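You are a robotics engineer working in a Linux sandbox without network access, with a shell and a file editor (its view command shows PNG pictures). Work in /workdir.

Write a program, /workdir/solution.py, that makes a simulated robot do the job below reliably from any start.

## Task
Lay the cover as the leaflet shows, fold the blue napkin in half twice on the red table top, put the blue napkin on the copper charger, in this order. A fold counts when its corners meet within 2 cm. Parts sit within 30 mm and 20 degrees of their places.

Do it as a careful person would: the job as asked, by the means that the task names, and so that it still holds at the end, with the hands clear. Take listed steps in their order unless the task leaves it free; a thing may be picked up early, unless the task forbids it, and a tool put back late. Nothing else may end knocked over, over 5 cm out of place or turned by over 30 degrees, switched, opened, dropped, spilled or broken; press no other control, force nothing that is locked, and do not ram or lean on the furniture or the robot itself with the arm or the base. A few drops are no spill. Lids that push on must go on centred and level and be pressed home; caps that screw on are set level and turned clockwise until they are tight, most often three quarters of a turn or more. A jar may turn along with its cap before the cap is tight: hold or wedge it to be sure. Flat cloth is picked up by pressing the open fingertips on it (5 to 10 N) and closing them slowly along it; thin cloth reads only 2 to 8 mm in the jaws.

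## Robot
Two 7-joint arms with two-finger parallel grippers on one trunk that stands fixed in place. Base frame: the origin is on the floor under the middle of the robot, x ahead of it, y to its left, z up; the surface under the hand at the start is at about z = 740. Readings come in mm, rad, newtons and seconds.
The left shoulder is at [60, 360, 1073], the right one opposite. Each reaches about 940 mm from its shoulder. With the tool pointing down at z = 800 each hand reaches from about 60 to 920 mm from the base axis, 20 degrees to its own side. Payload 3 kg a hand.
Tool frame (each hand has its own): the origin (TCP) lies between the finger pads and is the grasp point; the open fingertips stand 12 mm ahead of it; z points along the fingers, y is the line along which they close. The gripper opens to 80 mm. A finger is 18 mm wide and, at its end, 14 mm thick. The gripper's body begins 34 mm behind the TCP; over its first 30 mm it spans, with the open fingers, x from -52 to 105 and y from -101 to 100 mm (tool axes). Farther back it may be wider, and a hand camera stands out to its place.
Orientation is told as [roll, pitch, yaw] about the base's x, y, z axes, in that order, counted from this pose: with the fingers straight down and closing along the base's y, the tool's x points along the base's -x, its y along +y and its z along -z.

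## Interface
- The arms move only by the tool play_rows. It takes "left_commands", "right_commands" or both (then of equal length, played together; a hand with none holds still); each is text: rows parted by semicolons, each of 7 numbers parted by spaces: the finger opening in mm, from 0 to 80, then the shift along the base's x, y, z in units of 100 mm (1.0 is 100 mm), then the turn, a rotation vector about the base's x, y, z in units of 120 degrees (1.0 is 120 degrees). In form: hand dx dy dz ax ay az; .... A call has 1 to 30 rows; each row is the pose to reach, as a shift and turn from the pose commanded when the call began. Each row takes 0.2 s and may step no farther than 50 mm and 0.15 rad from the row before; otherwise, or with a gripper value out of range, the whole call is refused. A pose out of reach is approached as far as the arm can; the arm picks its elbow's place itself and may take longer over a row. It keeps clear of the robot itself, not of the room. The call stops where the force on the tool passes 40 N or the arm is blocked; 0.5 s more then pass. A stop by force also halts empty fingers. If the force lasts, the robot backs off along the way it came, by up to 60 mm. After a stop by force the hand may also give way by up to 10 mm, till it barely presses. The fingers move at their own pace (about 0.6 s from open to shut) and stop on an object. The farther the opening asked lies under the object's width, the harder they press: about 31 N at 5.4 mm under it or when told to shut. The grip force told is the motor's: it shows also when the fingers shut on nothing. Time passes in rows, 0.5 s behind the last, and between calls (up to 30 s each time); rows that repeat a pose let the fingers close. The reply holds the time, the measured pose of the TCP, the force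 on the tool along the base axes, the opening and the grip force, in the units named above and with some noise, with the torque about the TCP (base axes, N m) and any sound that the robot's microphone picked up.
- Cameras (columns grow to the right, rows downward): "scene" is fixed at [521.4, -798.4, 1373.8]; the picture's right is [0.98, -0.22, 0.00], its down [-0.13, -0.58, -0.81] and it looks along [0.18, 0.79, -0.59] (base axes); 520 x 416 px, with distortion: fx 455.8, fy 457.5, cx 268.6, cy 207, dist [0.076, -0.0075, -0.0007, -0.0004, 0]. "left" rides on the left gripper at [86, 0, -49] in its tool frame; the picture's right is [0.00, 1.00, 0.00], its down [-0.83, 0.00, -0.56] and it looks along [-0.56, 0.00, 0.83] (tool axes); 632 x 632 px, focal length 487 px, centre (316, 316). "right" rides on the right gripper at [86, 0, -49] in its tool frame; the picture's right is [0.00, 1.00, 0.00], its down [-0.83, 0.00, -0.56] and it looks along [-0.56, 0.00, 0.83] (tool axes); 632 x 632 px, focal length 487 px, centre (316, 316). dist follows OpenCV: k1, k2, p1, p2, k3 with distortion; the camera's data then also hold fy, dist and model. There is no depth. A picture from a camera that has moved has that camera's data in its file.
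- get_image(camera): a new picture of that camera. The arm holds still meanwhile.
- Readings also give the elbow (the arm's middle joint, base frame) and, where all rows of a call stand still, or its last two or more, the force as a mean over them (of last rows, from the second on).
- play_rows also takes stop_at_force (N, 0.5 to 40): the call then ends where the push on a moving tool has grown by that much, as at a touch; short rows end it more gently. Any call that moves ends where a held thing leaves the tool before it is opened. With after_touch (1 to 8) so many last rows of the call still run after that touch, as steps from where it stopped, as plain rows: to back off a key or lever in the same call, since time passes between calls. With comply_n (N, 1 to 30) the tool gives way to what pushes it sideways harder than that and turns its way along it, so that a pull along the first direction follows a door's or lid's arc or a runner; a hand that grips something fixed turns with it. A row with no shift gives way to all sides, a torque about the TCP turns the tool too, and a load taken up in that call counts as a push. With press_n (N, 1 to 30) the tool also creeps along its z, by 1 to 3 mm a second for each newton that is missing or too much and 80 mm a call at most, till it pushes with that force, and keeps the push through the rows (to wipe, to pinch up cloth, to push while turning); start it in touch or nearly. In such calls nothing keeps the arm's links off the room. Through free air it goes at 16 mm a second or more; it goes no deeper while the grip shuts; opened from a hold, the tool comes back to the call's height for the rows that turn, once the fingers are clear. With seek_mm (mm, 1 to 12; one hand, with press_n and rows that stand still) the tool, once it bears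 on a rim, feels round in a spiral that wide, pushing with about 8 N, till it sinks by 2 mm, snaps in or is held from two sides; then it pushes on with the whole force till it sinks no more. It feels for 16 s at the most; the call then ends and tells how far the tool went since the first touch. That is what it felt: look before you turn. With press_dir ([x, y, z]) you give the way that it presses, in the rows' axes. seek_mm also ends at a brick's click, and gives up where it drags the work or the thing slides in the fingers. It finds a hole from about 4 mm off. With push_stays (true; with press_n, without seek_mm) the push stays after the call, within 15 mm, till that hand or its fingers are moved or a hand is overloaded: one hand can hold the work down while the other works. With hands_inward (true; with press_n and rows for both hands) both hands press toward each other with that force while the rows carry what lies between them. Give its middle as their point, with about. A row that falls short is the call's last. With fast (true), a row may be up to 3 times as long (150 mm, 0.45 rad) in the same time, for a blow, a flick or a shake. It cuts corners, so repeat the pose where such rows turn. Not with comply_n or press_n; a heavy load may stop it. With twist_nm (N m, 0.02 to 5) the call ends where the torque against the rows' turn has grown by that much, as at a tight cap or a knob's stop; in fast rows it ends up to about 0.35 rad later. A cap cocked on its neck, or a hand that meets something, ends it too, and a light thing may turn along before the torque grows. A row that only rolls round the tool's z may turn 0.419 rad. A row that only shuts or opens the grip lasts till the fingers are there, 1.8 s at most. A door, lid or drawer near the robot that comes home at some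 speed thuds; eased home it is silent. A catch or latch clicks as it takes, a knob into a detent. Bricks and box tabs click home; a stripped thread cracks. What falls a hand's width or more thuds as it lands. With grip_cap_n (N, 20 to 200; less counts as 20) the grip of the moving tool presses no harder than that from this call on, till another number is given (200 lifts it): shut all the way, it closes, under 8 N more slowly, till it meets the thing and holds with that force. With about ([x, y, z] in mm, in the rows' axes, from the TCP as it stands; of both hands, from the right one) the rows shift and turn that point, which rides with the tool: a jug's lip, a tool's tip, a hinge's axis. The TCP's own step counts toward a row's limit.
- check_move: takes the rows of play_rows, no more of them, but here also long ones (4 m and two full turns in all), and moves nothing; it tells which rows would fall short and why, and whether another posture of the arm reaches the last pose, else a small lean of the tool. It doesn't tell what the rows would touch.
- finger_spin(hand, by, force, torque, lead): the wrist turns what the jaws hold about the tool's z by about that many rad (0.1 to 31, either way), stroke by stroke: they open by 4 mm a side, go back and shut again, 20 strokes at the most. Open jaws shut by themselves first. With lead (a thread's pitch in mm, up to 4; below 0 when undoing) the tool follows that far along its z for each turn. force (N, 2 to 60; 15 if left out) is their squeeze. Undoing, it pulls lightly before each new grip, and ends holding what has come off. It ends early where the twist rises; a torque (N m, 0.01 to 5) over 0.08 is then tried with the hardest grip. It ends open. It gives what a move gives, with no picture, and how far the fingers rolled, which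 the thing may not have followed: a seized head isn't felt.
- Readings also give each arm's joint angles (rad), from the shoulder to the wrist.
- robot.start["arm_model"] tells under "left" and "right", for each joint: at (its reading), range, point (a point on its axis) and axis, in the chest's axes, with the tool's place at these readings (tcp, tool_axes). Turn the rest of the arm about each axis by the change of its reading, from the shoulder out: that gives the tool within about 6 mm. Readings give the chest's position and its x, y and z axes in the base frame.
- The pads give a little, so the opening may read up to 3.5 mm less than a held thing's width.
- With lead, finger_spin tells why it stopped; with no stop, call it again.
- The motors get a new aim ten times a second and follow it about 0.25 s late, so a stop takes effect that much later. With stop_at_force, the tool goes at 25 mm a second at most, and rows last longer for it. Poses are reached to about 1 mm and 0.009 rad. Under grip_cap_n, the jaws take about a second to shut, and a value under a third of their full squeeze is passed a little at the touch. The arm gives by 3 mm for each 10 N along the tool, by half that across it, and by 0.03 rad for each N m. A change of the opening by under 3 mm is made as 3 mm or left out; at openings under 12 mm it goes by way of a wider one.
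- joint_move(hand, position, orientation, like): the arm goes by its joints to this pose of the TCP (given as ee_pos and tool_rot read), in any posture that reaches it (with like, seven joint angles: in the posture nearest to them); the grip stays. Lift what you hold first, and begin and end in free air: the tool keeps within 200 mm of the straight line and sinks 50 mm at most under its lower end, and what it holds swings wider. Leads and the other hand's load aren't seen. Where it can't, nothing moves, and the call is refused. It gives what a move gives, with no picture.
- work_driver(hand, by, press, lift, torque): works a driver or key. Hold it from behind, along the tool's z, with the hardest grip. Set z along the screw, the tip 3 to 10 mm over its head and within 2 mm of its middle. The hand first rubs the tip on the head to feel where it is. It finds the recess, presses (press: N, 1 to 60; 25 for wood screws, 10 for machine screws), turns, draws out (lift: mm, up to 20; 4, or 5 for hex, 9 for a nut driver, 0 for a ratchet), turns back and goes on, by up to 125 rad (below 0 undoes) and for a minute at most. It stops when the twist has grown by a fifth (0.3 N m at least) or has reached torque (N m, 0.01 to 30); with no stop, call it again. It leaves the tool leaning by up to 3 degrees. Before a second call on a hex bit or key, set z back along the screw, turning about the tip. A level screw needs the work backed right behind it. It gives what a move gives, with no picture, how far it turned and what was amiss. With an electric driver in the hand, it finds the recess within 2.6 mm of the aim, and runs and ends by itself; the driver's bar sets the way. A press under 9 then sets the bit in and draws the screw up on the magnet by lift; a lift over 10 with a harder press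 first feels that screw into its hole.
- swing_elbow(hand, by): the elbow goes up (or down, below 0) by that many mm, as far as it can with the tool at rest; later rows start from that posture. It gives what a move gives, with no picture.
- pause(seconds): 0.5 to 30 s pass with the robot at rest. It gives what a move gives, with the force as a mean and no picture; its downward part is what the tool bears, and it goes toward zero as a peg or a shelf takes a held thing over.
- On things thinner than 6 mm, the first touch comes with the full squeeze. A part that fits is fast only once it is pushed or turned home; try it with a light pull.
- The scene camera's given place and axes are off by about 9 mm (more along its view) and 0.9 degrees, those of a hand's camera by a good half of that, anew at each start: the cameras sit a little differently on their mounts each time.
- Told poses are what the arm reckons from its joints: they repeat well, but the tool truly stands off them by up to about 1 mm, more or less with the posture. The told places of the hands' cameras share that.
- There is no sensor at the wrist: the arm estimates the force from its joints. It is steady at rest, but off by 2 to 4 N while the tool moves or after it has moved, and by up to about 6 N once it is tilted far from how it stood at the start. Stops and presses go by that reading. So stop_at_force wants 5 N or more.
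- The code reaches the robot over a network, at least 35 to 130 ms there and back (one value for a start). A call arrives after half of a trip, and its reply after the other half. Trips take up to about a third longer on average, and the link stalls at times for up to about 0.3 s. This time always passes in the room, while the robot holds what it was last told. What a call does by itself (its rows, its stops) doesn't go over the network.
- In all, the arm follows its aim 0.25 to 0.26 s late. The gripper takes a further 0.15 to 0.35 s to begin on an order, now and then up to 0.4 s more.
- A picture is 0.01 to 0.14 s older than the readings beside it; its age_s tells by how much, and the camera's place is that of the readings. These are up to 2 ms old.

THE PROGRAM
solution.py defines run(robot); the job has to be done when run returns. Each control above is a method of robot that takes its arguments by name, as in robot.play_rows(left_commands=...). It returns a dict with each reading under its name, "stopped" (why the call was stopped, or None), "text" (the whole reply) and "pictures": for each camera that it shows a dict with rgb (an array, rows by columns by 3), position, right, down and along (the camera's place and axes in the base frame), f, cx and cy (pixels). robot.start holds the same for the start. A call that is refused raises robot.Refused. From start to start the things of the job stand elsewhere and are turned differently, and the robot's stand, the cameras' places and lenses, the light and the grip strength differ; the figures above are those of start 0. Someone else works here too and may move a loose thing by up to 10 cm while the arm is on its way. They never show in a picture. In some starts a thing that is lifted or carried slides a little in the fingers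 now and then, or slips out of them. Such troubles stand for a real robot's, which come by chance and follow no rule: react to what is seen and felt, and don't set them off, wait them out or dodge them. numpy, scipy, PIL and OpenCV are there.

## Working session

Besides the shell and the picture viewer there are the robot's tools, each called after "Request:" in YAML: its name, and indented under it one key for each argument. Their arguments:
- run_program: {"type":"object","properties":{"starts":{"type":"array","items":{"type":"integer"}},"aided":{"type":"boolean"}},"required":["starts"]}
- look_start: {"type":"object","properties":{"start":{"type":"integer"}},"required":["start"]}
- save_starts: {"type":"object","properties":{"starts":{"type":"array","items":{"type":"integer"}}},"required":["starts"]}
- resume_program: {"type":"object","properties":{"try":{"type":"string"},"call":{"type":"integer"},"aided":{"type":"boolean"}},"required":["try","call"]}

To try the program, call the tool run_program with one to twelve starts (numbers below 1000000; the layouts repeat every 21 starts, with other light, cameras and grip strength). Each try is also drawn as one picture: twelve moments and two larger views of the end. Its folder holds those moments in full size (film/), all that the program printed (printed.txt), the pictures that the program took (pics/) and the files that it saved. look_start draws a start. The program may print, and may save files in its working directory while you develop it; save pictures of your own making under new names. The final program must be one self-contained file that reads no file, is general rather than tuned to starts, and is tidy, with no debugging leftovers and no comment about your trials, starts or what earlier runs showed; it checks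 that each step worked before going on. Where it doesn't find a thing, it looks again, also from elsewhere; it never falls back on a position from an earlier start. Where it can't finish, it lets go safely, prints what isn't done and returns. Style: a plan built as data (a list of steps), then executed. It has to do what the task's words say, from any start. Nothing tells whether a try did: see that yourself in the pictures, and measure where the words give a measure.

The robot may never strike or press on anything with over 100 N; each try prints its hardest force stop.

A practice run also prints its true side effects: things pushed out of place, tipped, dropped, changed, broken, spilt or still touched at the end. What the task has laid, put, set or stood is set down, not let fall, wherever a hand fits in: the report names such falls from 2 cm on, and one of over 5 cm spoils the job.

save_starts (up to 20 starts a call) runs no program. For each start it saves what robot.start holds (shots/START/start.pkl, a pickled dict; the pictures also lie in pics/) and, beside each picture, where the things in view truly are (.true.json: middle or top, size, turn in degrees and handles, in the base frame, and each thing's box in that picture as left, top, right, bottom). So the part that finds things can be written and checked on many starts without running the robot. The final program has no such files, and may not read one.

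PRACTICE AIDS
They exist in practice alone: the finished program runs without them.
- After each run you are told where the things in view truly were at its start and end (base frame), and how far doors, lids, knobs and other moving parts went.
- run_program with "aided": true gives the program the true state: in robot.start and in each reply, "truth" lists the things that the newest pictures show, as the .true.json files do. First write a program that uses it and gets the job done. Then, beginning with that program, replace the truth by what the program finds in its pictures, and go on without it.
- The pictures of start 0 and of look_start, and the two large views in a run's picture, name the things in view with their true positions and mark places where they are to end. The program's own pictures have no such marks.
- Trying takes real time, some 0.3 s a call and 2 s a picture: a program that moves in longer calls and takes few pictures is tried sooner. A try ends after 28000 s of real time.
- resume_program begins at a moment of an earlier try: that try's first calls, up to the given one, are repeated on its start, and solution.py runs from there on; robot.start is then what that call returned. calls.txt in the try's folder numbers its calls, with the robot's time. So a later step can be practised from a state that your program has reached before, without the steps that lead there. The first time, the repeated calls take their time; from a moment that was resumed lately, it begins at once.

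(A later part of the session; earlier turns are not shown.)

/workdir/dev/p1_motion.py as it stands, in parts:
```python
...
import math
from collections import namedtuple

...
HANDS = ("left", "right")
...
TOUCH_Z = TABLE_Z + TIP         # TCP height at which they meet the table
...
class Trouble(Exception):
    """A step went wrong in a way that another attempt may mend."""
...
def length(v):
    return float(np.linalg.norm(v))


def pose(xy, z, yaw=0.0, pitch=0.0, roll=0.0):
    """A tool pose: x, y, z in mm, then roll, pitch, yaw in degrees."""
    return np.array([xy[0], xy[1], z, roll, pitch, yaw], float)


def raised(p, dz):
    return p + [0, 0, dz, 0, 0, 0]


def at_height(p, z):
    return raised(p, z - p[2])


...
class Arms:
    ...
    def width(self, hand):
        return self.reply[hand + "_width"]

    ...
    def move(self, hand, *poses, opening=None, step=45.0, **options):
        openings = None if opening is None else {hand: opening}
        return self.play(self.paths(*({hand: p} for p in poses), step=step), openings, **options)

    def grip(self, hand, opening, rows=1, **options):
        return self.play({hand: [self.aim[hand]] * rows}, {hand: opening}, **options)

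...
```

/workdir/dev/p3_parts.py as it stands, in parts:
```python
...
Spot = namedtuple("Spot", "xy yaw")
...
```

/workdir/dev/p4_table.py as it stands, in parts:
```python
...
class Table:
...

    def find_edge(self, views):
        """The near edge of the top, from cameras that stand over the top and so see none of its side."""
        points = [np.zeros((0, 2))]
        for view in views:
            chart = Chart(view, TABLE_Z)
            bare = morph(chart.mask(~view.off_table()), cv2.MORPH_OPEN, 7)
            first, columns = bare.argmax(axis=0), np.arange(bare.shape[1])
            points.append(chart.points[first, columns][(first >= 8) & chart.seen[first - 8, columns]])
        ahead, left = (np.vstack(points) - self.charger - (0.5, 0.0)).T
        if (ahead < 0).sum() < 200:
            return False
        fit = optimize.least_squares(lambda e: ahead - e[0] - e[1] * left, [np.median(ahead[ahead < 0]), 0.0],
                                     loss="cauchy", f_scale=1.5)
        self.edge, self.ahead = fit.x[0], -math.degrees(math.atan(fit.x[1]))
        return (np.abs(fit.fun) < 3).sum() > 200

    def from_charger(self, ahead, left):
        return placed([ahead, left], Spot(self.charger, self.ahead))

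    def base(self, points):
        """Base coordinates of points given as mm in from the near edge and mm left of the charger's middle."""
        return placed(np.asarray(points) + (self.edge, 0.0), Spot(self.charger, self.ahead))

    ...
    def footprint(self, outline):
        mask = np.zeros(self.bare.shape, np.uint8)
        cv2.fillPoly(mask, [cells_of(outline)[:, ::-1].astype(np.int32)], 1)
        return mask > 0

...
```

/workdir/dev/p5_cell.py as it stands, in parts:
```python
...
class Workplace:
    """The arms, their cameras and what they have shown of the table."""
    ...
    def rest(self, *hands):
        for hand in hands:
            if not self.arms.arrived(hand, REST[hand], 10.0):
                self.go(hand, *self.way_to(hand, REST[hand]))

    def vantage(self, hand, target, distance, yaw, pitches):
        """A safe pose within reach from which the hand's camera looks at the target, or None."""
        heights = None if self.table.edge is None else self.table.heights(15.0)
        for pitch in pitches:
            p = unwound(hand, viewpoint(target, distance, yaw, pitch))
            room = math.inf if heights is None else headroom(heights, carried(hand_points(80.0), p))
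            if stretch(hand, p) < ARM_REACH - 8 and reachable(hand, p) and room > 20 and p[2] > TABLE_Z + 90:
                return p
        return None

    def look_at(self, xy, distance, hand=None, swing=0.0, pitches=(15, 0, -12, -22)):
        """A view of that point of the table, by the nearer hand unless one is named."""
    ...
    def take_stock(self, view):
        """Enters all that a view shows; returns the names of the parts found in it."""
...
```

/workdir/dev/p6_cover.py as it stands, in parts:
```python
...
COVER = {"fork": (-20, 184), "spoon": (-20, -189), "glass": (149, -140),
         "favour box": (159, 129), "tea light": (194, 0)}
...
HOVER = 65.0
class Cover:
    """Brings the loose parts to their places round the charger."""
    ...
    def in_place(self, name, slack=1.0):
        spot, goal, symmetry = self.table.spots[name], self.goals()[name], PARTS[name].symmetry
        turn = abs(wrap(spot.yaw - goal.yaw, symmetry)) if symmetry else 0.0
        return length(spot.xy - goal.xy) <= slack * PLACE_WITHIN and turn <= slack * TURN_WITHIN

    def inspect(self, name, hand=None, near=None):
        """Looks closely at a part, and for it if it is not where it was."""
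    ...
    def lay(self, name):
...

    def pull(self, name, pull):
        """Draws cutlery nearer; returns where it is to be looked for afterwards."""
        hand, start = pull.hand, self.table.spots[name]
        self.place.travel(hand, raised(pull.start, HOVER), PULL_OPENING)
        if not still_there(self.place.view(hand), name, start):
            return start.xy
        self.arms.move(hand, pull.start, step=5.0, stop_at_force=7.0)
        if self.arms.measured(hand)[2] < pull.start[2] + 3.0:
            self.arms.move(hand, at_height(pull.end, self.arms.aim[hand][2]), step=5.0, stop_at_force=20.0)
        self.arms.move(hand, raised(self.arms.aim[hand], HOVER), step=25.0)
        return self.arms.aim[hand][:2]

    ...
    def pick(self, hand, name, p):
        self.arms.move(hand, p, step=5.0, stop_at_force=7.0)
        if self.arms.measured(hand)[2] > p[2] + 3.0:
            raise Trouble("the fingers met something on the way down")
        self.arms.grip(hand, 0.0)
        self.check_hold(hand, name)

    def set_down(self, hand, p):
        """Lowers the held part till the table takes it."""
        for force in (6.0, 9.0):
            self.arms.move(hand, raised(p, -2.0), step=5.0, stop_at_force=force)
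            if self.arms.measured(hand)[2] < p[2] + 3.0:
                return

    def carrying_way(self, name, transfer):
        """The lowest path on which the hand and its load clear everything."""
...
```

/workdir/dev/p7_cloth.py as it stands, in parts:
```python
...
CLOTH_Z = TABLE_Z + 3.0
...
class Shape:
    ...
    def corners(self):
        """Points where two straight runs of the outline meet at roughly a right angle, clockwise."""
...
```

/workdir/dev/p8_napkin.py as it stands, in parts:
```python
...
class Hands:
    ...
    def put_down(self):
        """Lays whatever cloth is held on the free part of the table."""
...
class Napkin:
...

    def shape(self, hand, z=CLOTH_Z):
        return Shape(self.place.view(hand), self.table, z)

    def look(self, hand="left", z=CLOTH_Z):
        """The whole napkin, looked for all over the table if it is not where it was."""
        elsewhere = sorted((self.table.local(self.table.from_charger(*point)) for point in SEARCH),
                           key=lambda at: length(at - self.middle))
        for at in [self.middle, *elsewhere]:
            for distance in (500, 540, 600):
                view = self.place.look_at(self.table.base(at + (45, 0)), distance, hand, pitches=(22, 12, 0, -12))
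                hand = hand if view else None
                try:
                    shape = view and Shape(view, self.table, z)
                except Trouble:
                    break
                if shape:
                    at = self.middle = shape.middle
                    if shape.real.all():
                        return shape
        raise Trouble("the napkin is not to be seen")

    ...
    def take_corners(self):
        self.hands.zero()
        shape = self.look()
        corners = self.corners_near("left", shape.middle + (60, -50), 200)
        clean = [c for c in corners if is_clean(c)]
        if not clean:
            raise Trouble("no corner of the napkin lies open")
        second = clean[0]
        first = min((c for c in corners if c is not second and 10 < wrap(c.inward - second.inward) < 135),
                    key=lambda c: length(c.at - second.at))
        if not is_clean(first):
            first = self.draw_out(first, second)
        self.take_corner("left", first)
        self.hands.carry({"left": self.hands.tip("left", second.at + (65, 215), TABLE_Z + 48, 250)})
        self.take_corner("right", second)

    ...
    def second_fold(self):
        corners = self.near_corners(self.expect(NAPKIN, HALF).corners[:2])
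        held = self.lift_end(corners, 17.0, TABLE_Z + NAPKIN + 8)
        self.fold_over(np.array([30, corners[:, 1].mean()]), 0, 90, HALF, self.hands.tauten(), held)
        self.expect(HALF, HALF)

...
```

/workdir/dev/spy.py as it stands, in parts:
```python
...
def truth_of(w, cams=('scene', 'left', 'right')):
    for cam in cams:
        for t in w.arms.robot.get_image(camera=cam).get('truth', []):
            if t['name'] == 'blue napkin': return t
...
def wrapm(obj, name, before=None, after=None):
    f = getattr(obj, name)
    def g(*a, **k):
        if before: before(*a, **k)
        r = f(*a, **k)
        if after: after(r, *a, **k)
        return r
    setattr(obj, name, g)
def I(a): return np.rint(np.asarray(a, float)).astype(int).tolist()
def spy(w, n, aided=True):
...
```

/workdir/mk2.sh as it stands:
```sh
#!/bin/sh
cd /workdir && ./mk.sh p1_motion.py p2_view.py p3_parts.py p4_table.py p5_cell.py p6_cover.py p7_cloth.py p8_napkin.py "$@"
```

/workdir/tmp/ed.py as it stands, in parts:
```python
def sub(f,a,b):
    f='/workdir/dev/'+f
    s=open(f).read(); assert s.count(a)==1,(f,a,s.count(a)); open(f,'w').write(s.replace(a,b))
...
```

Request:
resume_program:
  try: "runs/058_start13"
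  call: 269
  aided: true

```text
start 13: the program ran to its end; ended at 521 s after 25 calls; force stops 0; side effects: none; picture: runs/059_start13/film.png
truly, at the start (base frame, mm): dessert fork middle [850.0, 287.0, 746.0], turned -96.0 degrees; dessert spoon middle [761.0, 247.0, 747.0], turned -101.0 degrees; blue shot glass middle [680.0, 106.0, 774.0], turned -60.0 degrees; pink favour box middle [670.0, -462.0, 761.0], turned -80.0 degrees; gold tea light middle [842.0, -21.0, 755.0], turned -86.0 degrees; blue napkin middle [588.0, 220.0, 758.0], its own corners [[619.0, 304.0, 742.0], [673.0, 174.0, 741.0], [638.0, 104.0, 741.0], [505.0, 228.0, 741.0]], 29% lying open; red table top top [810.0, 0.0, 740.0], turned -90.0 degrees; cover charger top [650.0, -170.0, 745.0], turned -90.0 degrees; copper charger middle [650.0, -170.0, 747.0], turned -90.0 degrees
truly, at the end (base frame, mm): dessert fork middle [630.0, 12.0, 746.0], turned -2.0 degrees; dessert spoon middle [625.0, -359.0, 747.0], turned 0.0 degrees; blue shot glass middle [796.0, -312.0, 774.0], turned -151.0 degrees; pink favour box middle [809.0, -44.0, 761.0], turned -91.0 degrees; gold tea light middle [843.0, -173.0, 755.0], turned -86.0 degrees; blue napkin middle [646.0, -172.0, 748.0], its own corners [[567.0, -251.0, 748.0], [568.0, -248.0, 748.0], [566.0, -249.0, 753.0], [566.0, -245.0, 754.0]], 26% lying open; red table top top [810.0, 0.0, 740.0], turned -90.0 degrees; cover charger top [650.0, -170.0, 745.0], turned -90.0 degrees; copper charger middle [650.0, -170.0, 747.0], turned -90.0 degrees
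  look 470 [[41, 431], [40, 265], [206, 264], [205, 434]] size 165 168 turn 0 miss 4 fill 0.98
    T 470  [[42, 265, 1], [40, 268, 2], [39, 266, 13], [39, 274, 13]] open 0.25 top 17 sides [15, 3, 11, 8] max 15
    end [-18, 426] expected [-21, 431]
    end [-19, 265] expected [-21, 265]
  scoop [[-18, 426], [-19, 265]]
    T 485 before [[-12, 261, -6], [-14, 265, -4], [-18, 263, -1], [-17, 270, 0]] open 0.24 top 16 sides [11, 4, 5, 7] max 11
   widths [3.9, 3.0] {'left': 0.0, 'right': 0.0}
  let go [[145, 63], [145, -63]] [3.2, 3.0]
    T 508 held [[140, -80, 31], [139, -72, 34], [135, -77, 41], [133, -69, 46]] open 0.23 top 49 sides [19, 8, 9, 9] max 19
  look 521 [[114, 84], [116, -78], [279, -83], [280, 86]] size 165 166 turn 0 miss 5 fill 0.98
    T 521  [[117, -81, 8], [118, -78, 8], [116, -79, 13], [116, -75, 14]] open 0.26 top 20 sides [8, 3, 5, 4] max 8
```

View /workdir/runs/059_start13/film.png

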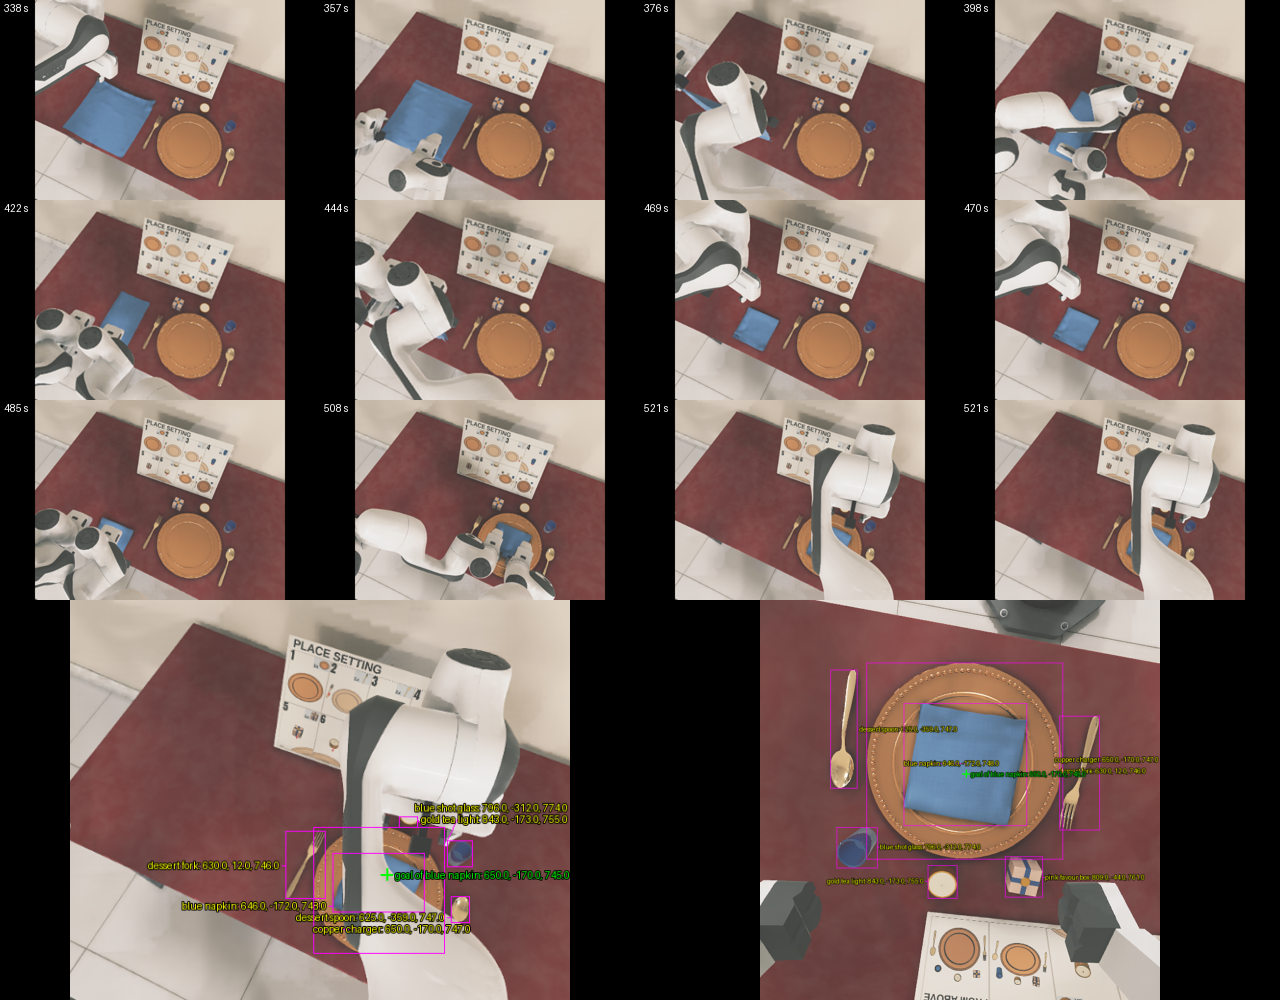

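```bash
cd /workdir; cat mk.sh; cat > dev/p9_job.py <<'EOF'


# ---------------------------------------------------------------- the job

# Each action checks its own result. After a trouble, release frees the hands and the step is tried again;
# if what earlier steps did is undone, the plan goes back to the step named by redo.
Step = namedtuple("Step", "what action release attempts redo", defaults=[None])


def make_plan(place):
    cover, napkin, spread = Cover(place), Napkin(place), "spread the napkin"
    return [
        Step("look the table over", place.survey, cover.release, 3),
        *(Step("lay the " + name, functools.partial(cover.lay, name), cover.release, 4) for name in COVER),
        Step(spread, napkin.spread, napkin.release, 12),
        Step("check the cover before folding", cover.check, cover.release, 3),
        Step("fold the napkin in half", napkin.first_fold, napkin.release, 6, spread),
        Step("fold it in half again", napkin.second_fold, napkin.release, 6, spread),
        Step("put the napkin on the charger", napkin.serve, napkin.release, 5, spread),
        Step("check the cover at the end", cover.check, cover.release, 3),
        Step("take the hands away", place.withdraw, cover.release, 3),
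    ]


def attempt(robot, what, action):
    """Runs an action; returns the trouble that it met, or None."""
    try:
        action()
    except (Trouble, robot.Refused) as trouble:
        print("%s: %s" % (what, trouble))
        return trouble
    return None


def execute(robot, plan):
    """Returns the steps that are not done."""
    index, failures = 0, Counter()
    while index < len(plan):
        step = plan[index]
        trouble = attempt(robot, step.what, step.action)
        if trouble is None:
            index += 1
            continue
        attempt(robot, "let go", step.release)
        failures[step.what] += 1
        if isinstance(trouble, Undone) and step.redo:
            index = [earlier.what for earlier in plan].index(step.redo)
        if failures[step.what] >= step.attempts:
            break
    return plan[index:]


def run(robot):
    place = Workplace(robot)
    undone = execute(robot, make_plan(place))
    if undone:
        attempt(robot, "take the hands away", place.withdraw)
        print("Not done: " + "; ".join(step.what for step in undone[:-1] or undone))
    else:
        print("The cover is laid, and the napkin lies folded on the charger.")
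EOF
cat > tmp/x.py <<'EOF'
exec(open('tmp/ed.py').read())
sub('p1_motion.py','from collections import namedtuple','from collections import Counter, namedtuple')
sub('p5_cell.py','''    def vantage(self''','''    def withdraw(self):
        """Both hands go to rest, the one that is farther out first."""
        self.rest(*sorted(HANDS, key=lambda hand: -self.arms.aim[hand][0]))

    def vantage(self''')
sub('p6_cover.py','''    def pull(self, name, pull):''','''    def check(self):
        """Looks at the laid cover, and lays again what has left its place."""
        view = self.place.look_at(self.table.from_charger(70, 0), 500, pitches=(15, 22, 0, -12))
        found = self.place.take_stock(view) if view else set()
        for name in COVER:
            if name not in found or not self.in_place(name, slack=1.5):
                self.inspect(name)
            if not self.in_place(name, slack=1.8):
                self.lay(name)

    def release(self):
        """Sets down whatever part is held, where it is."""
        for hand in HANDS:
            if self.arms.opening[hand] == 0 and self.arms.width(hand) > 2.0:
                self.set_down(hand, at_height(self.arms.aim[hand], TOUCH_Z))
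                self.arms.grip(hand, min(80.0, self.arms.width(hand) + 14))
                self.arms.move(hand, raised(self.arms.aim[hand], HOVER), step=25.0)

    def pull(self, name, pull):''')
sub('p4_table.py','''    def find_edge(self, views):''','''    def note_cloth(self, outline):
        self.cloth = self.footprint(self.base(outline))

    def find_edge(self, views):''')
sub('p8_napkin.py','''                    if shape.real.all():
''','''                    if shape.real.all():
                        self.table.note_cloth(shape.outline)
''')
sub('p8_napkin.py','''    def shape(self, hand, z=CLOTH_Z):''','''    def release(self):
        self.hands.put_down()

    def shape(self, hand, z=CLOTH_Z):''')
sub('p8_napkin.py','''                    key=lambda c: length(c.at - second.at))
''','''                    key=lambda c: length(c.at - second.at), default=None)
        if first is None:
            raise Trouble("no second corner of the napkin shows")
''')
sub('p8_napkin.py','np.array([30, corners[:, 1].mean()])','np.array([22, corners[:, 1].mean()])')
EOF
python3 tmp/x.py
cat > dev/full.py <<'EOF'


class Counting:
    def __init__(self, robot):
        self._r, self.n, self.start, self.Refused = robot, 0, robot.start, robot.Refused
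    def __getattr__(self, name):
        f = getattr(self._r, name)
        def g(**k):
            self.n += 1
            return f(**k)
        return g
def dump(w, n, name):
    pickle.dump((vars(w.table) | {'spots': {k: tuple(s) for k, s in w.table.spots.items()}}, w.mounts, n.middle, n.hands.empty), open(name, 'wb'))
def load(w, n, name):
    d, w.mounts, n.middle, n.hands.empty = pickle.load(open(name, 'rb'))
    vars(w.table).update(d); w.table.spots = {k: Spot(*s) for k, s in w.table.spots.items()}
def spy_cover(w, c):
    def tr(name, t):
        a = w.table.spots[name]; way = c.carrying_way(name, t)
        print('  %.0f %s %s c%d %s->%s lift %d' % (w.arms.reply['clock'], name, t.hand, t.cost, I([*a.xy, a.yaw]), I([*t.goal.xy, t.goal.yaw]), way[0][2] - t.pick.pose[2]), flush=True)
    wrapm(c, 'transfer', before=tr)
    wrapm(c, 'pull', before=lambda name, t: print('  %.0f pull' % w.arms.reply['clock'], name, w.table.spots[name], I(t.start), I(t.end)))
def spied(robot, state=None, first=0, last=None):
    aided = 'truth' in robot.start
    robot = Counting(robot)
    w = Workplace(robot)
    plan = make_plan(w)
    n, c = plan[6].action.__self__, plan[7].action.__self__
    if state: load(w, n, state)
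    spy(w, n, aided); spy_cover(w, c)
    log = []
    def wrapped(i, step):
        def f():
            name = 's_%d.pkl' % robot.n
            dump(w, n, name)
            print('== %d %s  call %d T %.0f' % (i, step.what, robot.n, w.arms.reply['clock']), flush=True)
            try: step.action()
            except (Trouble, robot.Refused) as e:
                log.append('%d@%.0f %s' % (i, w.arms.reply['clock'], str(e)[:70])); raise
            if aided and i in (8, 9, 10):
                t = truth_of(w)
                if t:
                    k = np.array(t['own_corners']); D = np.linalg.norm(k[:, None] - k, axis=2)
                    log.append('F%d %s' % (i - 7, I(np.sort(D, axis=1)[:, 1].max()) if i == 8 else I(D.max())))
        return step._replace(action=f)
    steps = [wrapped(i, s) for i, s in enumerate(plan)]
    if first: steps = [s._replace(action=(lambda s=s, done=[]: s.action() if done else done.append(1))) if i < first else s for i, s in enumerate(steps)]
    import traceback, sys, io
    out = open('log.txt', 'w'); so = sys.stdout; sys.stdout = out
    try:
        undone = execute(robot, steps[:last])
    except Exception:
        traceback.print_exc(file=out); undone = ['crash']; log.append(traceback.format_exc()[-400:])
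    sys.stdout = so; out.close()
    print('UNDONE' if undone else 'DONE', log)
EOF
cat > dev/e15.py <<'EOF'


def run(robot):
    spied(robot)
EOF
./mk2.sh p9_job.py spy.py full.py e15.py
```

```text
#!/bin/sh
cd /workdir/dev && cat "$@" > ../solution.py && python3 -m py_compile ../solution.py && wc -l ../solution.py
1825 ../solution.py
```

Request:
run_program:
  starts: [0,1,2,3,4,5,7,14]
  aided: true

```text
start 0: the program ran to its end; ended at 669 s after 368 calls; force stops 0; side effects: none; picture: runs/060_start0/film.png
truly, at the start (base frame, mm): dessert fork middle [831.0, 275.0, 746.0], turned -92.0 degrees; dessert spoon middle [764.0, 339.0, 747.0], turned -94.0 degrees; blue shot glass middle [736.0, 136.0, 774.0], turned -62.0 degrees; pink favour box middle [856.0, -436.0, 761.0], turned -82.0 degrees; gold tea light middle [813.0, 103.0, 755.0], turned -95.0 degrees; blue napkin middle [588.0, 220.0, 758.0], its own corners [[619.0, 304.0, 742.0], [673.0, 174.0, 741.0], [638.0, 104.0, 741.0], [505.0, 228.0, 741.0]], 29% lying open; red table top top [810.0, 0.0, 740.0], turned -90.0 degrees; cover charger top [650.0, -170.0, 745.0], turned -90.0 degrees; copper charger middle [650.0, -170.0, 747.0], turned -90.0 degrees
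truly, at the end (base frame, mm): dessert fork middle [629.0, 14.0, 746.0], turned -1.0 degrees; dessert spoon middle [627.0, -363.0, 747.0], turned -1.0 degrees; blue shot glass middle [797.0, -312.0, 774.0], turned -78.0 degrees; pink favour box middle [807.0, -42.0, 761.0], turned -91.0 degrees; gold tea light middle [841.0, -172.0, 755.0], turned 175.0 degrees; blue napkin middle [662.0, 236.0, 751.0], its own corners [[562.0, 305.0, 741.0], [649.0, 160.0, 751.0], [661.0, 146.0, 752.0], [687.0, 148.0, 757.0]], 21% lying open; cover charger top [650.0, -170.0, 745.0], turned -90.0 degrees; leaflet middle [1000.0, 53.0, 873.0], turned -81.0 degrees; copper charger middle [650.0, -170.0, 747.0], turned -90.0 degrees
UNDONE ['F1 5', 'F2 35', '10@524 the hands did not get there (fell short)', '10@543 the napkin measures 151 by 167 mm, not 166 by 166', '6@550 no corner of the napkin lies open', '6@561 no corner of the napkin lies open', '6@572 no corner of the napkin lies open', '6@583 no corner of the napkin lies open', '6@594 no corner of the napkin lies open', '6@605 no corner of the napkin lies open', '6@616 no corner of the napkin lies open', '6@626 no corner of the napkin lies open', '6@637 no corner of the napkin lies open', '6@648 no corner of the napkin lies open', '6@658 no corner of the napkin lies open', '6@669 no corner of the napkin lies open']

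start 1: the program ran to its end; ended at 431 s after 229 calls; force stops 0; side effects: none; picture: runs/060_start1/film.png
truly, at the start (base frame, mm): dessert fork middle [843.0, 246.0, 746.0], turned -92.0 degrees; dessert spoon middle [742.0, 292.0, 747.0], turned -111.0 degrees; blue shot glass middle [712.0, 145.0, 774.0], turned -82.0 degrees; pink favour box middle [890.0, -281.0, 761.0], turned -88.0 degrees; gold tea light middle [766.0, 45.0, 755.0], turned -119.0 degrees; blue napkin middle [588.0, 220.0, 758.0], its own corners [[619.0, 304.0, 742.0], [673.0, 174.0, 741.0], [638.0, 104.0, 741.0], [505.0, 228.0, 741.0]], 29% lying open; red table top top [810.0, 0.0, 740.0], turned -90.0 degrees; cover charger top [650.0, -170.0, 745.0], turned -90.0 degrees; copper charger middle [650.0, -170.0, 747.0], turned -90.0 degrees
truly, at the end (base frame, mm): dessert fork middle [632.0, 12.0, 746.0], turned 0.0 degrees; dessert spoon middle [627.0, -365.0, 747.0], turned 0.0 degrees; blue shot glass middle [798.0, -311.0, 774.0], turned -81.0 degrees; pink favour box middle [805.0, -42.0, 761.0], turned -90.0 degrees; gold tea light middle [842.0, -173.0, 755.0], turned -89.0 degrees; blue napkin middle [623.0, 235.0, 741.0], its own corners [[460.0, 410.0, 743.0], [787.0, 369.0, 741.0], [784.0, 65.0, 741.0], [459.0, 82.0, 745.0]], 96% lying open; red table top top [810.0, 0.0, 740.0], turned -90.0 degrees; cover charger top [650.0, -170.0, 745.0], turned -90.0 degrees; copper charger middle [650.0, -170.0, 747.0], turned -90.0 degrees; leaflet middle [1038.0, -25.0, 873.0], turned -95.0 degrees
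UNDONE ['6@314 the napkin measures 330 by 325 mm, not 333 by 333', '6@321 no corner of the napkin lies open', '6@332 no corner of the napkin lies open', '6@343 no corner of the napkin lies open', '6@354 no corner of the napkin lies open', '6@365 no corner of the napkin lies open', '6@376 no corner of the napkin lies open', '6@387 no corner of the napkin lies open', '6@398 no corner of the napkin lies open', '6@409 no corner of the napkin lies open', '6@420 no corner of the napkin lies open', '6@430 no corner of the napkin lies open']

start 2: the program ran to its end; ended at 670 s after 364 calls; force stops 0; side effects: none; picture: runs/060_start2/film.png
truly, at the start (base frame, mm): dessert fork middle [859.0, 298.0, 746.0], turned -75.0 degrees; dessert spoon middle [742.0, 292.0, 747.0], turned -87.0 degrees; blue shot glass middle [748.0, 29.0, 774.0], turned -87.0 degrees; pink favour box middle [903.0, -400.0, 761.0], turned -60.0 degrees; gold tea light middle [810.0, 65.0, 755.0], turned -94.0 degrees; blue napkin middle [588.0, 220.0, 758.0], its own corners [[619.0, 304.0, 742.0], [673.0, 174.0, 741.0], [638.0, 104.0, 741.0], [505.0, 228.0, 741.0]], 29% lying open; red table top top [810.0, 0.0, 740.0], turned -90.0 degrees; cover charger top [650.0, -170.0, 745.0], turned -90.0 degrees; copper charger middle [650.0, -170.0, 747.0], turned -90.0 degrees; leaflet middle [998.0, -30.0, 873.0], turned -99.0 degrees
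truly, at the end (base frame, mm): dessert fork middle [630.0, 12.0, 746.0], turned 0.0 degrees; dessert spoon middle [627.0, -365.0, 747.0], turned 0.0 degrees; blue shot glass middle [799.0, -311.0, 774.0], turned -103.0 degrees; pink favour box middle [805.0, -43.0, 761.0], turned -86.0 degrees; gold tea light middle [843.0, -171.0, 755.0], turned 146.0 degrees; blue napkin middle [653.0, 229.0, 750.0], its own corners [[564.0, 286.0, 741.0], [729.0, 164.0, 744.0], [741.0, 151.0, 743.0], [744.0, 154.0, 743.0]], 25% lying open; red table top top [810.0, 0.0, 740.0], turned -90.0 degrees; cover charger top [650.0, -170.0, 745.0], turned -90.0 degrees; leaflet middle [998.0, -30.0, 873.0], turned -99.0 degrees; copper charger middle [650.0, -170.0, 747.0], turned -90.0 degrees
UNDONE ['F1 5', 'F2 17', '10@528 the hands did not get there (fell short)', '10@548 the napkin measures 170 by 172 mm, not 166 by 166', '6@555 no corner of the napkin lies open', '6@565 no corner of the napkin lies open', '6@575 no corner of the napkin lies open', '6@586 no corner of the napkin lies open', '6@596 no corner of the napkin lies open', '6@607 no corner of the napkin lies open', '6@618 no corner of the napkin lies open', '6@628 no corner of the napkin lies open', '6@638 no corner of the napkin lies open', '6@649 no corner of the napkin lies open', '6@659 no corner of the napkin lies open', '6@670 no corner of the napkin lies open']

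start 3: the program ran to its end; ended at 618 s after 333 calls; force stops 0; side effects: none; picture: runs/060_start3/film.png
truly, at the start (base frame, mm): dessert fork middle [827.0, 272.0, 746.0], turned -92.0 degrees; dessert spoon middle [762.0, 301.0, 747.0], turned -85.0 degrees; blue shot glass middle [733.0, 30.0, 774.0], turned -76.0 degrees; pink favour box middle [939.0, -376.0, 761.0], turned -44.0 degrees; gold tea light middle [699.0, 106.0, 755.0], turned -110.0 degrees; blue napkin middle [588.0, 220.0, 758.0], its own corners [[619.0, 304.0, 742.0], [673.0, 174.0, 741.0], [638.0, 104.0, 741.0], [505.0, 228.0, 741.0]], 29% lying open; red table top top [810.0, 0.0, 740.0], turned -90.0 degrees; cover charger top [650.0, -170.0, 745.0], turned -90.0 degrees; copper charger middle [650.0, -170.0, 747.0], turned -90.0 degrees; leaflet middle [1014.0, 5.0, 873.0], turned -101.0 degrees
truly, at the end (base frame, mm): dessert fork middle [630.0, 14.0, 746.0], turned 0.0 degrees; dessert spoon middle [628.0, -364.0, 747.0], turned 0.0 degrees; blue shot glass middle [798.0, -310.0, 774.0], turned -90.0 degrees; pink favour box middle [805.0, -40.0, 761.0], turned -3.0 degrees; gold tea light middle [842.0, -170.0, 755.0], turned -124.0 degrees; blue napkin middle [551.0, 173.0, 743.0], its own corners [[492.0, 85.0, 741.0], [486.0, 92.0, 741.0], [457.0, 92.0, 741.0], [456.0, 103.0, 743.0]], 28% lying open; red table top top [810.0, 0.0, 740.0], turned -90.0 degrees; cover charger top [650.0, -170.0, 745.0], turned -90.0 degrees; copper charger middle [650.0, -170.0, 747.0], turned -90.0 degrees; leaflet middle [1014.0, 5.0, 873.0], turned -101.0 degrees
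UNDONE ['F1 9', '9@495 the napkin measures 182 by 171 mm, not 166 by 166', '6@502 no second corner of the napkin shows', '6@512 no second corner of the napkin shows', '6@523 no second corner of the napkin shows', '6@534 no second corner of the napkin shows', '6@544 no second corner of the napkin shows', '6@555 no second corner of the napkin shows', '6@565 no second corner of the napkin shows', '6@576 no second corner of the napkin shows', '6@586 no second corner of the napkin shows', '6@597 no second corner of the napkin shows', '6@607 no second corner of the napkin shows', '6@618 no second corner of the napkin shows']

start 4: the program ran to its end; ended at 669 s after 372 calls; force stops 0; side effects: none; picture: runs/060_start4/film.png
truly, at the start (base frame, mm): dessert fork middle [796.0, 271.0, 746.0], turned -73.0 degrees; dessert spoon middle [718.0, 260.0, 747.0], turned -85.0 degrees; blue shot glass middle [716.0, 117.0, 774.0], turned -95.0 degrees; pink favour box middle [706.0, -463.0, 761.0], turned -112.0 degrees; gold tea light middle [817.0, 105.0, 755.0], turned -66.0 degrees; blue napkin middle [588.0, 220.0, 758.0], its own corners [[619.0, 304.0, 742.0], [673.0, 174.0, 741.0], [638.0, 104.0, 741.0], [505.0, 228.0, 741.0]], 29% lying open; red table top top [810.0, 0.0, 740.0], turned -90.0 degrees; cover charger top [650.0, -170.0, 745.0], turned -90.0 degrees; copper charger middle [650.0, -170.0, 747.0], turned -90.0 degrees
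truly, at the end (base frame, mm): dessert fork middle [630.0, 15.0, 746.0], turned 0.0 degrees; dessert spoon middle [627.0, -362.0, 747.0], turned -1.0 degrees; blue shot glass middle [797.0, -310.0, 774.0], turned -110.0 degrees; pink favour box middle [807.0, -41.0, 761.0], turned -90.0 degrees; gold tea light middle [842.0, -171.0, 755.0], turned -156.0 degrees; blue napkin middle [589.0, 278.0, 754.0], its own corners [[634.0, 191.0, 742.0], [628.0, 189.0, 747.0], [541.0, 328.0, 743.0], [722.0, 219.0, 741.0]], 22% lying open; cover charger top [650.0, -170.0, 745.0], turned -90.0 degrees; copper charger middle [650.0, -170.0, 747.0], turned -90.0 degrees
UNDONE ['F1 8', "9@472 the napkin's corner is not where it should be", '9@495 the napkin measures 207 by 168 mm, not 333 by 166', '6@501 no corner of the napkin lies open', '6@512 no corner of the napkin lies open', "6@558 the right hand did not get the napkin's corner", '6@582 no corner of the napkin lies open', '6@593 no corner of the napkin lies open', '6@604 no corner of the napkin lies open', '6@614 no corner of the napkin lies open', '6@625 no corner of the napkin lies open', '6@636 no corner of the napkin lies open', '6@647 no corner of the napkin lies open', '6@658 no corner of the napkin lies open', '6@669 no corner of the napkin lies open']

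start 5: the program ran to its end; ended at 511 s after 280 calls; force stops 0; side effects: none; picture: runs/060_start5/film.png
truly, at the start (base frame, mm): dessert fork middle [852.0, 237.0, 746.0], turned -87.0 degrees; dessert spoon middle [757.0, 200.0, 747.0], turned -102.0 degrees; blue shot glass middle [735.0, 31.0, 774.0], turned -129.0 degrees; pink favour box middle [850.0, -357.0, 761.0], turned -91.0 degrees; gold tea light middle [828.0, 59.0, 755.0], turned -71.0 degrees; blue napkin middle [588.0, 220.0, 758.0], its own corners [[619.0, 304.0, 742.0], [673.0, 174.0, 741.0], [638.0, 104.0, 741.0], [505.0, 228.0, 741.0]], 29% lying open; red table top top [810.0, 0.0, 740.0], turned -90.0 degrees; cover charger top [650.0, -170.0, 745.0], turned -90.0 degrees; copper charger middle [650.0, -170.0, 747.0], turned -90.0 degrees
truly, at the end (base frame, mm): dessert fork middle [631.0, 14.0, 746.0], turned 0.0 degrees; dessert spoon middle [626.0, -359.0, 747.0], turned 0.0 degrees; blue shot glass middle [797.0, -309.0, 774.0], turned -176.0 degrees; pink favour box middle [813.0, -43.0, 761.0], turned 180.0 degrees; gold tea light middle [843.0, -170.0, 755.0], turned -160.0 degrees; blue napkin middle [632.0, 221.0, 741.0], its own corners [[459.0, 385.0, 742.0], [781.0, 355.0, 741.0], [804.0, 63.0, 741.0], [477.0, 58.0, 745.0]], 97% lying open; cover charger top [650.0, -170.0, 745.0], turned -90.0 degrees; leaflet middle [1017.0, 56.0, 873.0], turned -87.0 degrees; copper charger middle [650.0, -170.0, 747.0], turned -90.0 degrees
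UNDONE ['6@401 the napkin measures 329 by 325 mm, not 333 by 333', '6@407 no corner of the napkin lies open', '6@418 no corner of the napkin lies open', '6@428 no corner of the napkin lies open', '6@438 no corner of the napkin lies open', '6@449 no corner of the napkin lies open', '6@459 no corner of the napkin lies open', '6@469 no corner of the napkin lies open', '6@480 no corner of the napkin lies open', '6@490 no corner of the napkin lies open', '6@500 no corner of the napkin lies open', '6@511 no corner of the napkin lies open']

start 7: the program ran to its end; ended at 580 s after 320 calls; force stops 0; side effects: none; picture: runs/060_start7/film.png
truly, at the start (base frame, mm): dessert fork middle [855.0, 374.0, 746.0], turned -95.0 degrees; dessert spoon middle [741.0, 402.0, 747.0], turned -103.0 degrees; blue shot glass middle [840.0, 229.0, 774.0], turned -97.0 degrees; pink favour box middle [871.0, -311.0, 761.0], turned -49.0 degrees; gold tea light middle [731.0, 202.0, 755.0], turned -123.0 degrees; blue napkin middle [588.0, 320.0, 758.0], its own corners [[619.0, 405.0, 742.0], [673.0, 274.0, 741.0], [638.0, 204.0, 741.0], [505.0, 328.0, 741.0]], 29% lying open; red table top top [810.0, 100.0, 740.0], turned -90.0 degrees; cover charger top [650.0, -70.0, 745.0], turned -90.0 degrees; copper charger middle [650.0, -70.0, 747.0], turned -90.0 degrees
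truly, at the end (base frame, mm): dessert fork middle [630.0, 110.0, 746.0], turned 0.0 degrees; dessert spoon middle [628.0, -260.0, 747.0], turned 0.0 degrees; blue shot glass middle [797.0, -212.0, 774.0], turned -173.0 degrees; pink favour box middle [808.0, 59.0, 761.0], turned 0.0 degrees; gold tea light middle [844.0, -71.0, 755.0], turned 162.0 degrees; blue napkin middle [651.0, -72.0, 752.0], its own corners [[652.0, -28.0, 746.0], [565.0, -131.0, 757.0], [574.0, -146.0, 746.0], [566.0, -140.0, 750.0]], 25% lying open; cover charger top [650.0, -70.0, 745.0], turned -90.0 degrees
DONE ['F1 6', 'F2 27', 'F3 141']

start 14: the program ran to its end; ended at 482 s after 266 calls; force stops 0; side effects: none; picture: runs/060_start14/film.png
truly, at the start (base frame, mm): dessert fork middle [823.0, 237.0, 746.0], turned -71.0 degrees; dessert spoon middle [727.0, 195.0, 747.0], turned -85.0 degrees; blue shot glass middle [734.0, 10.0, 774.0], turned -78.0 degrees; pink favour box middle [896.0, -380.0, 761.0], turned -64.0 degrees; gold tea light middle [732.0, -69.0, 755.0], turned -70.0 degrees; blue napkin middle [588.0, 120.0, 758.0], its own corners [[619.0, 205.0, 742.0], [673.0, 74.0, 741.0], [638.0, 4.0, 741.0], [505.0, 128.0, 741.0]], 29% lying open; red table top top [810.0, -100.0, 740.0], turned -90.0 degrees; cover charger top [650.0, -270.0, 745.0], turned -90.0 degrees; copper charger middle [650.0, -270.0, 747.0], turned -90.0 degrees
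truly, at the end (base frame, mm): dessert fork middle [629.0, -87.0, 746.0], turned 0.0 degrees; dessert spoon middle [631.0, -459.0, 747.0], turned 0.0 degrees; blue shot glass middle [799.0, -410.0, 774.0], turned -107.0 degrees; pink favour box middle [808.0, -141.0, 761.0], turned -90.0 degrees; gold tea light middle [844.0, -270.0, 755.0], turned -131.0 degrees; blue napkin middle [580.0, 254.0, 757.0], its own corners [[654.0, 274.0, 741.0], [718.0, 296.0, 741.0], [626.0, 240.0, 741.0], [541.0, 213.0, 740.0]], 25% lying open; red table top top [810.0, -100.0, 740.0], turned -90.0 degrees; cover charger top [650.0, -270.0, 745.0], turned -90.0 degrees; copper charger middle [650.0, -270.0, 747.0], turned -90.0 degrees; leaflet middle [1014.0, -39.0, 873.0], turned -98.0 degrees
UNDONE ["6@355 the napkin's edge does not come taut", '6@376 no corner of the napkin lies open', '6@386 no corner of the napkin lies open', '6@397 no corner of the napkin lies open', '6@408 no corner of the napkin lies open', '6@418 no corner of the napkin lies open', '6@429 no corner of the napkin lies open', '6@440 no corner of the napkin lies open', '6@450 no corner of the napkin lies open', '6@461 no corner of the napkin lies open', '6@471 no corner of the napkin lies open', '6@482 no corner of the napkin lies open']
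```

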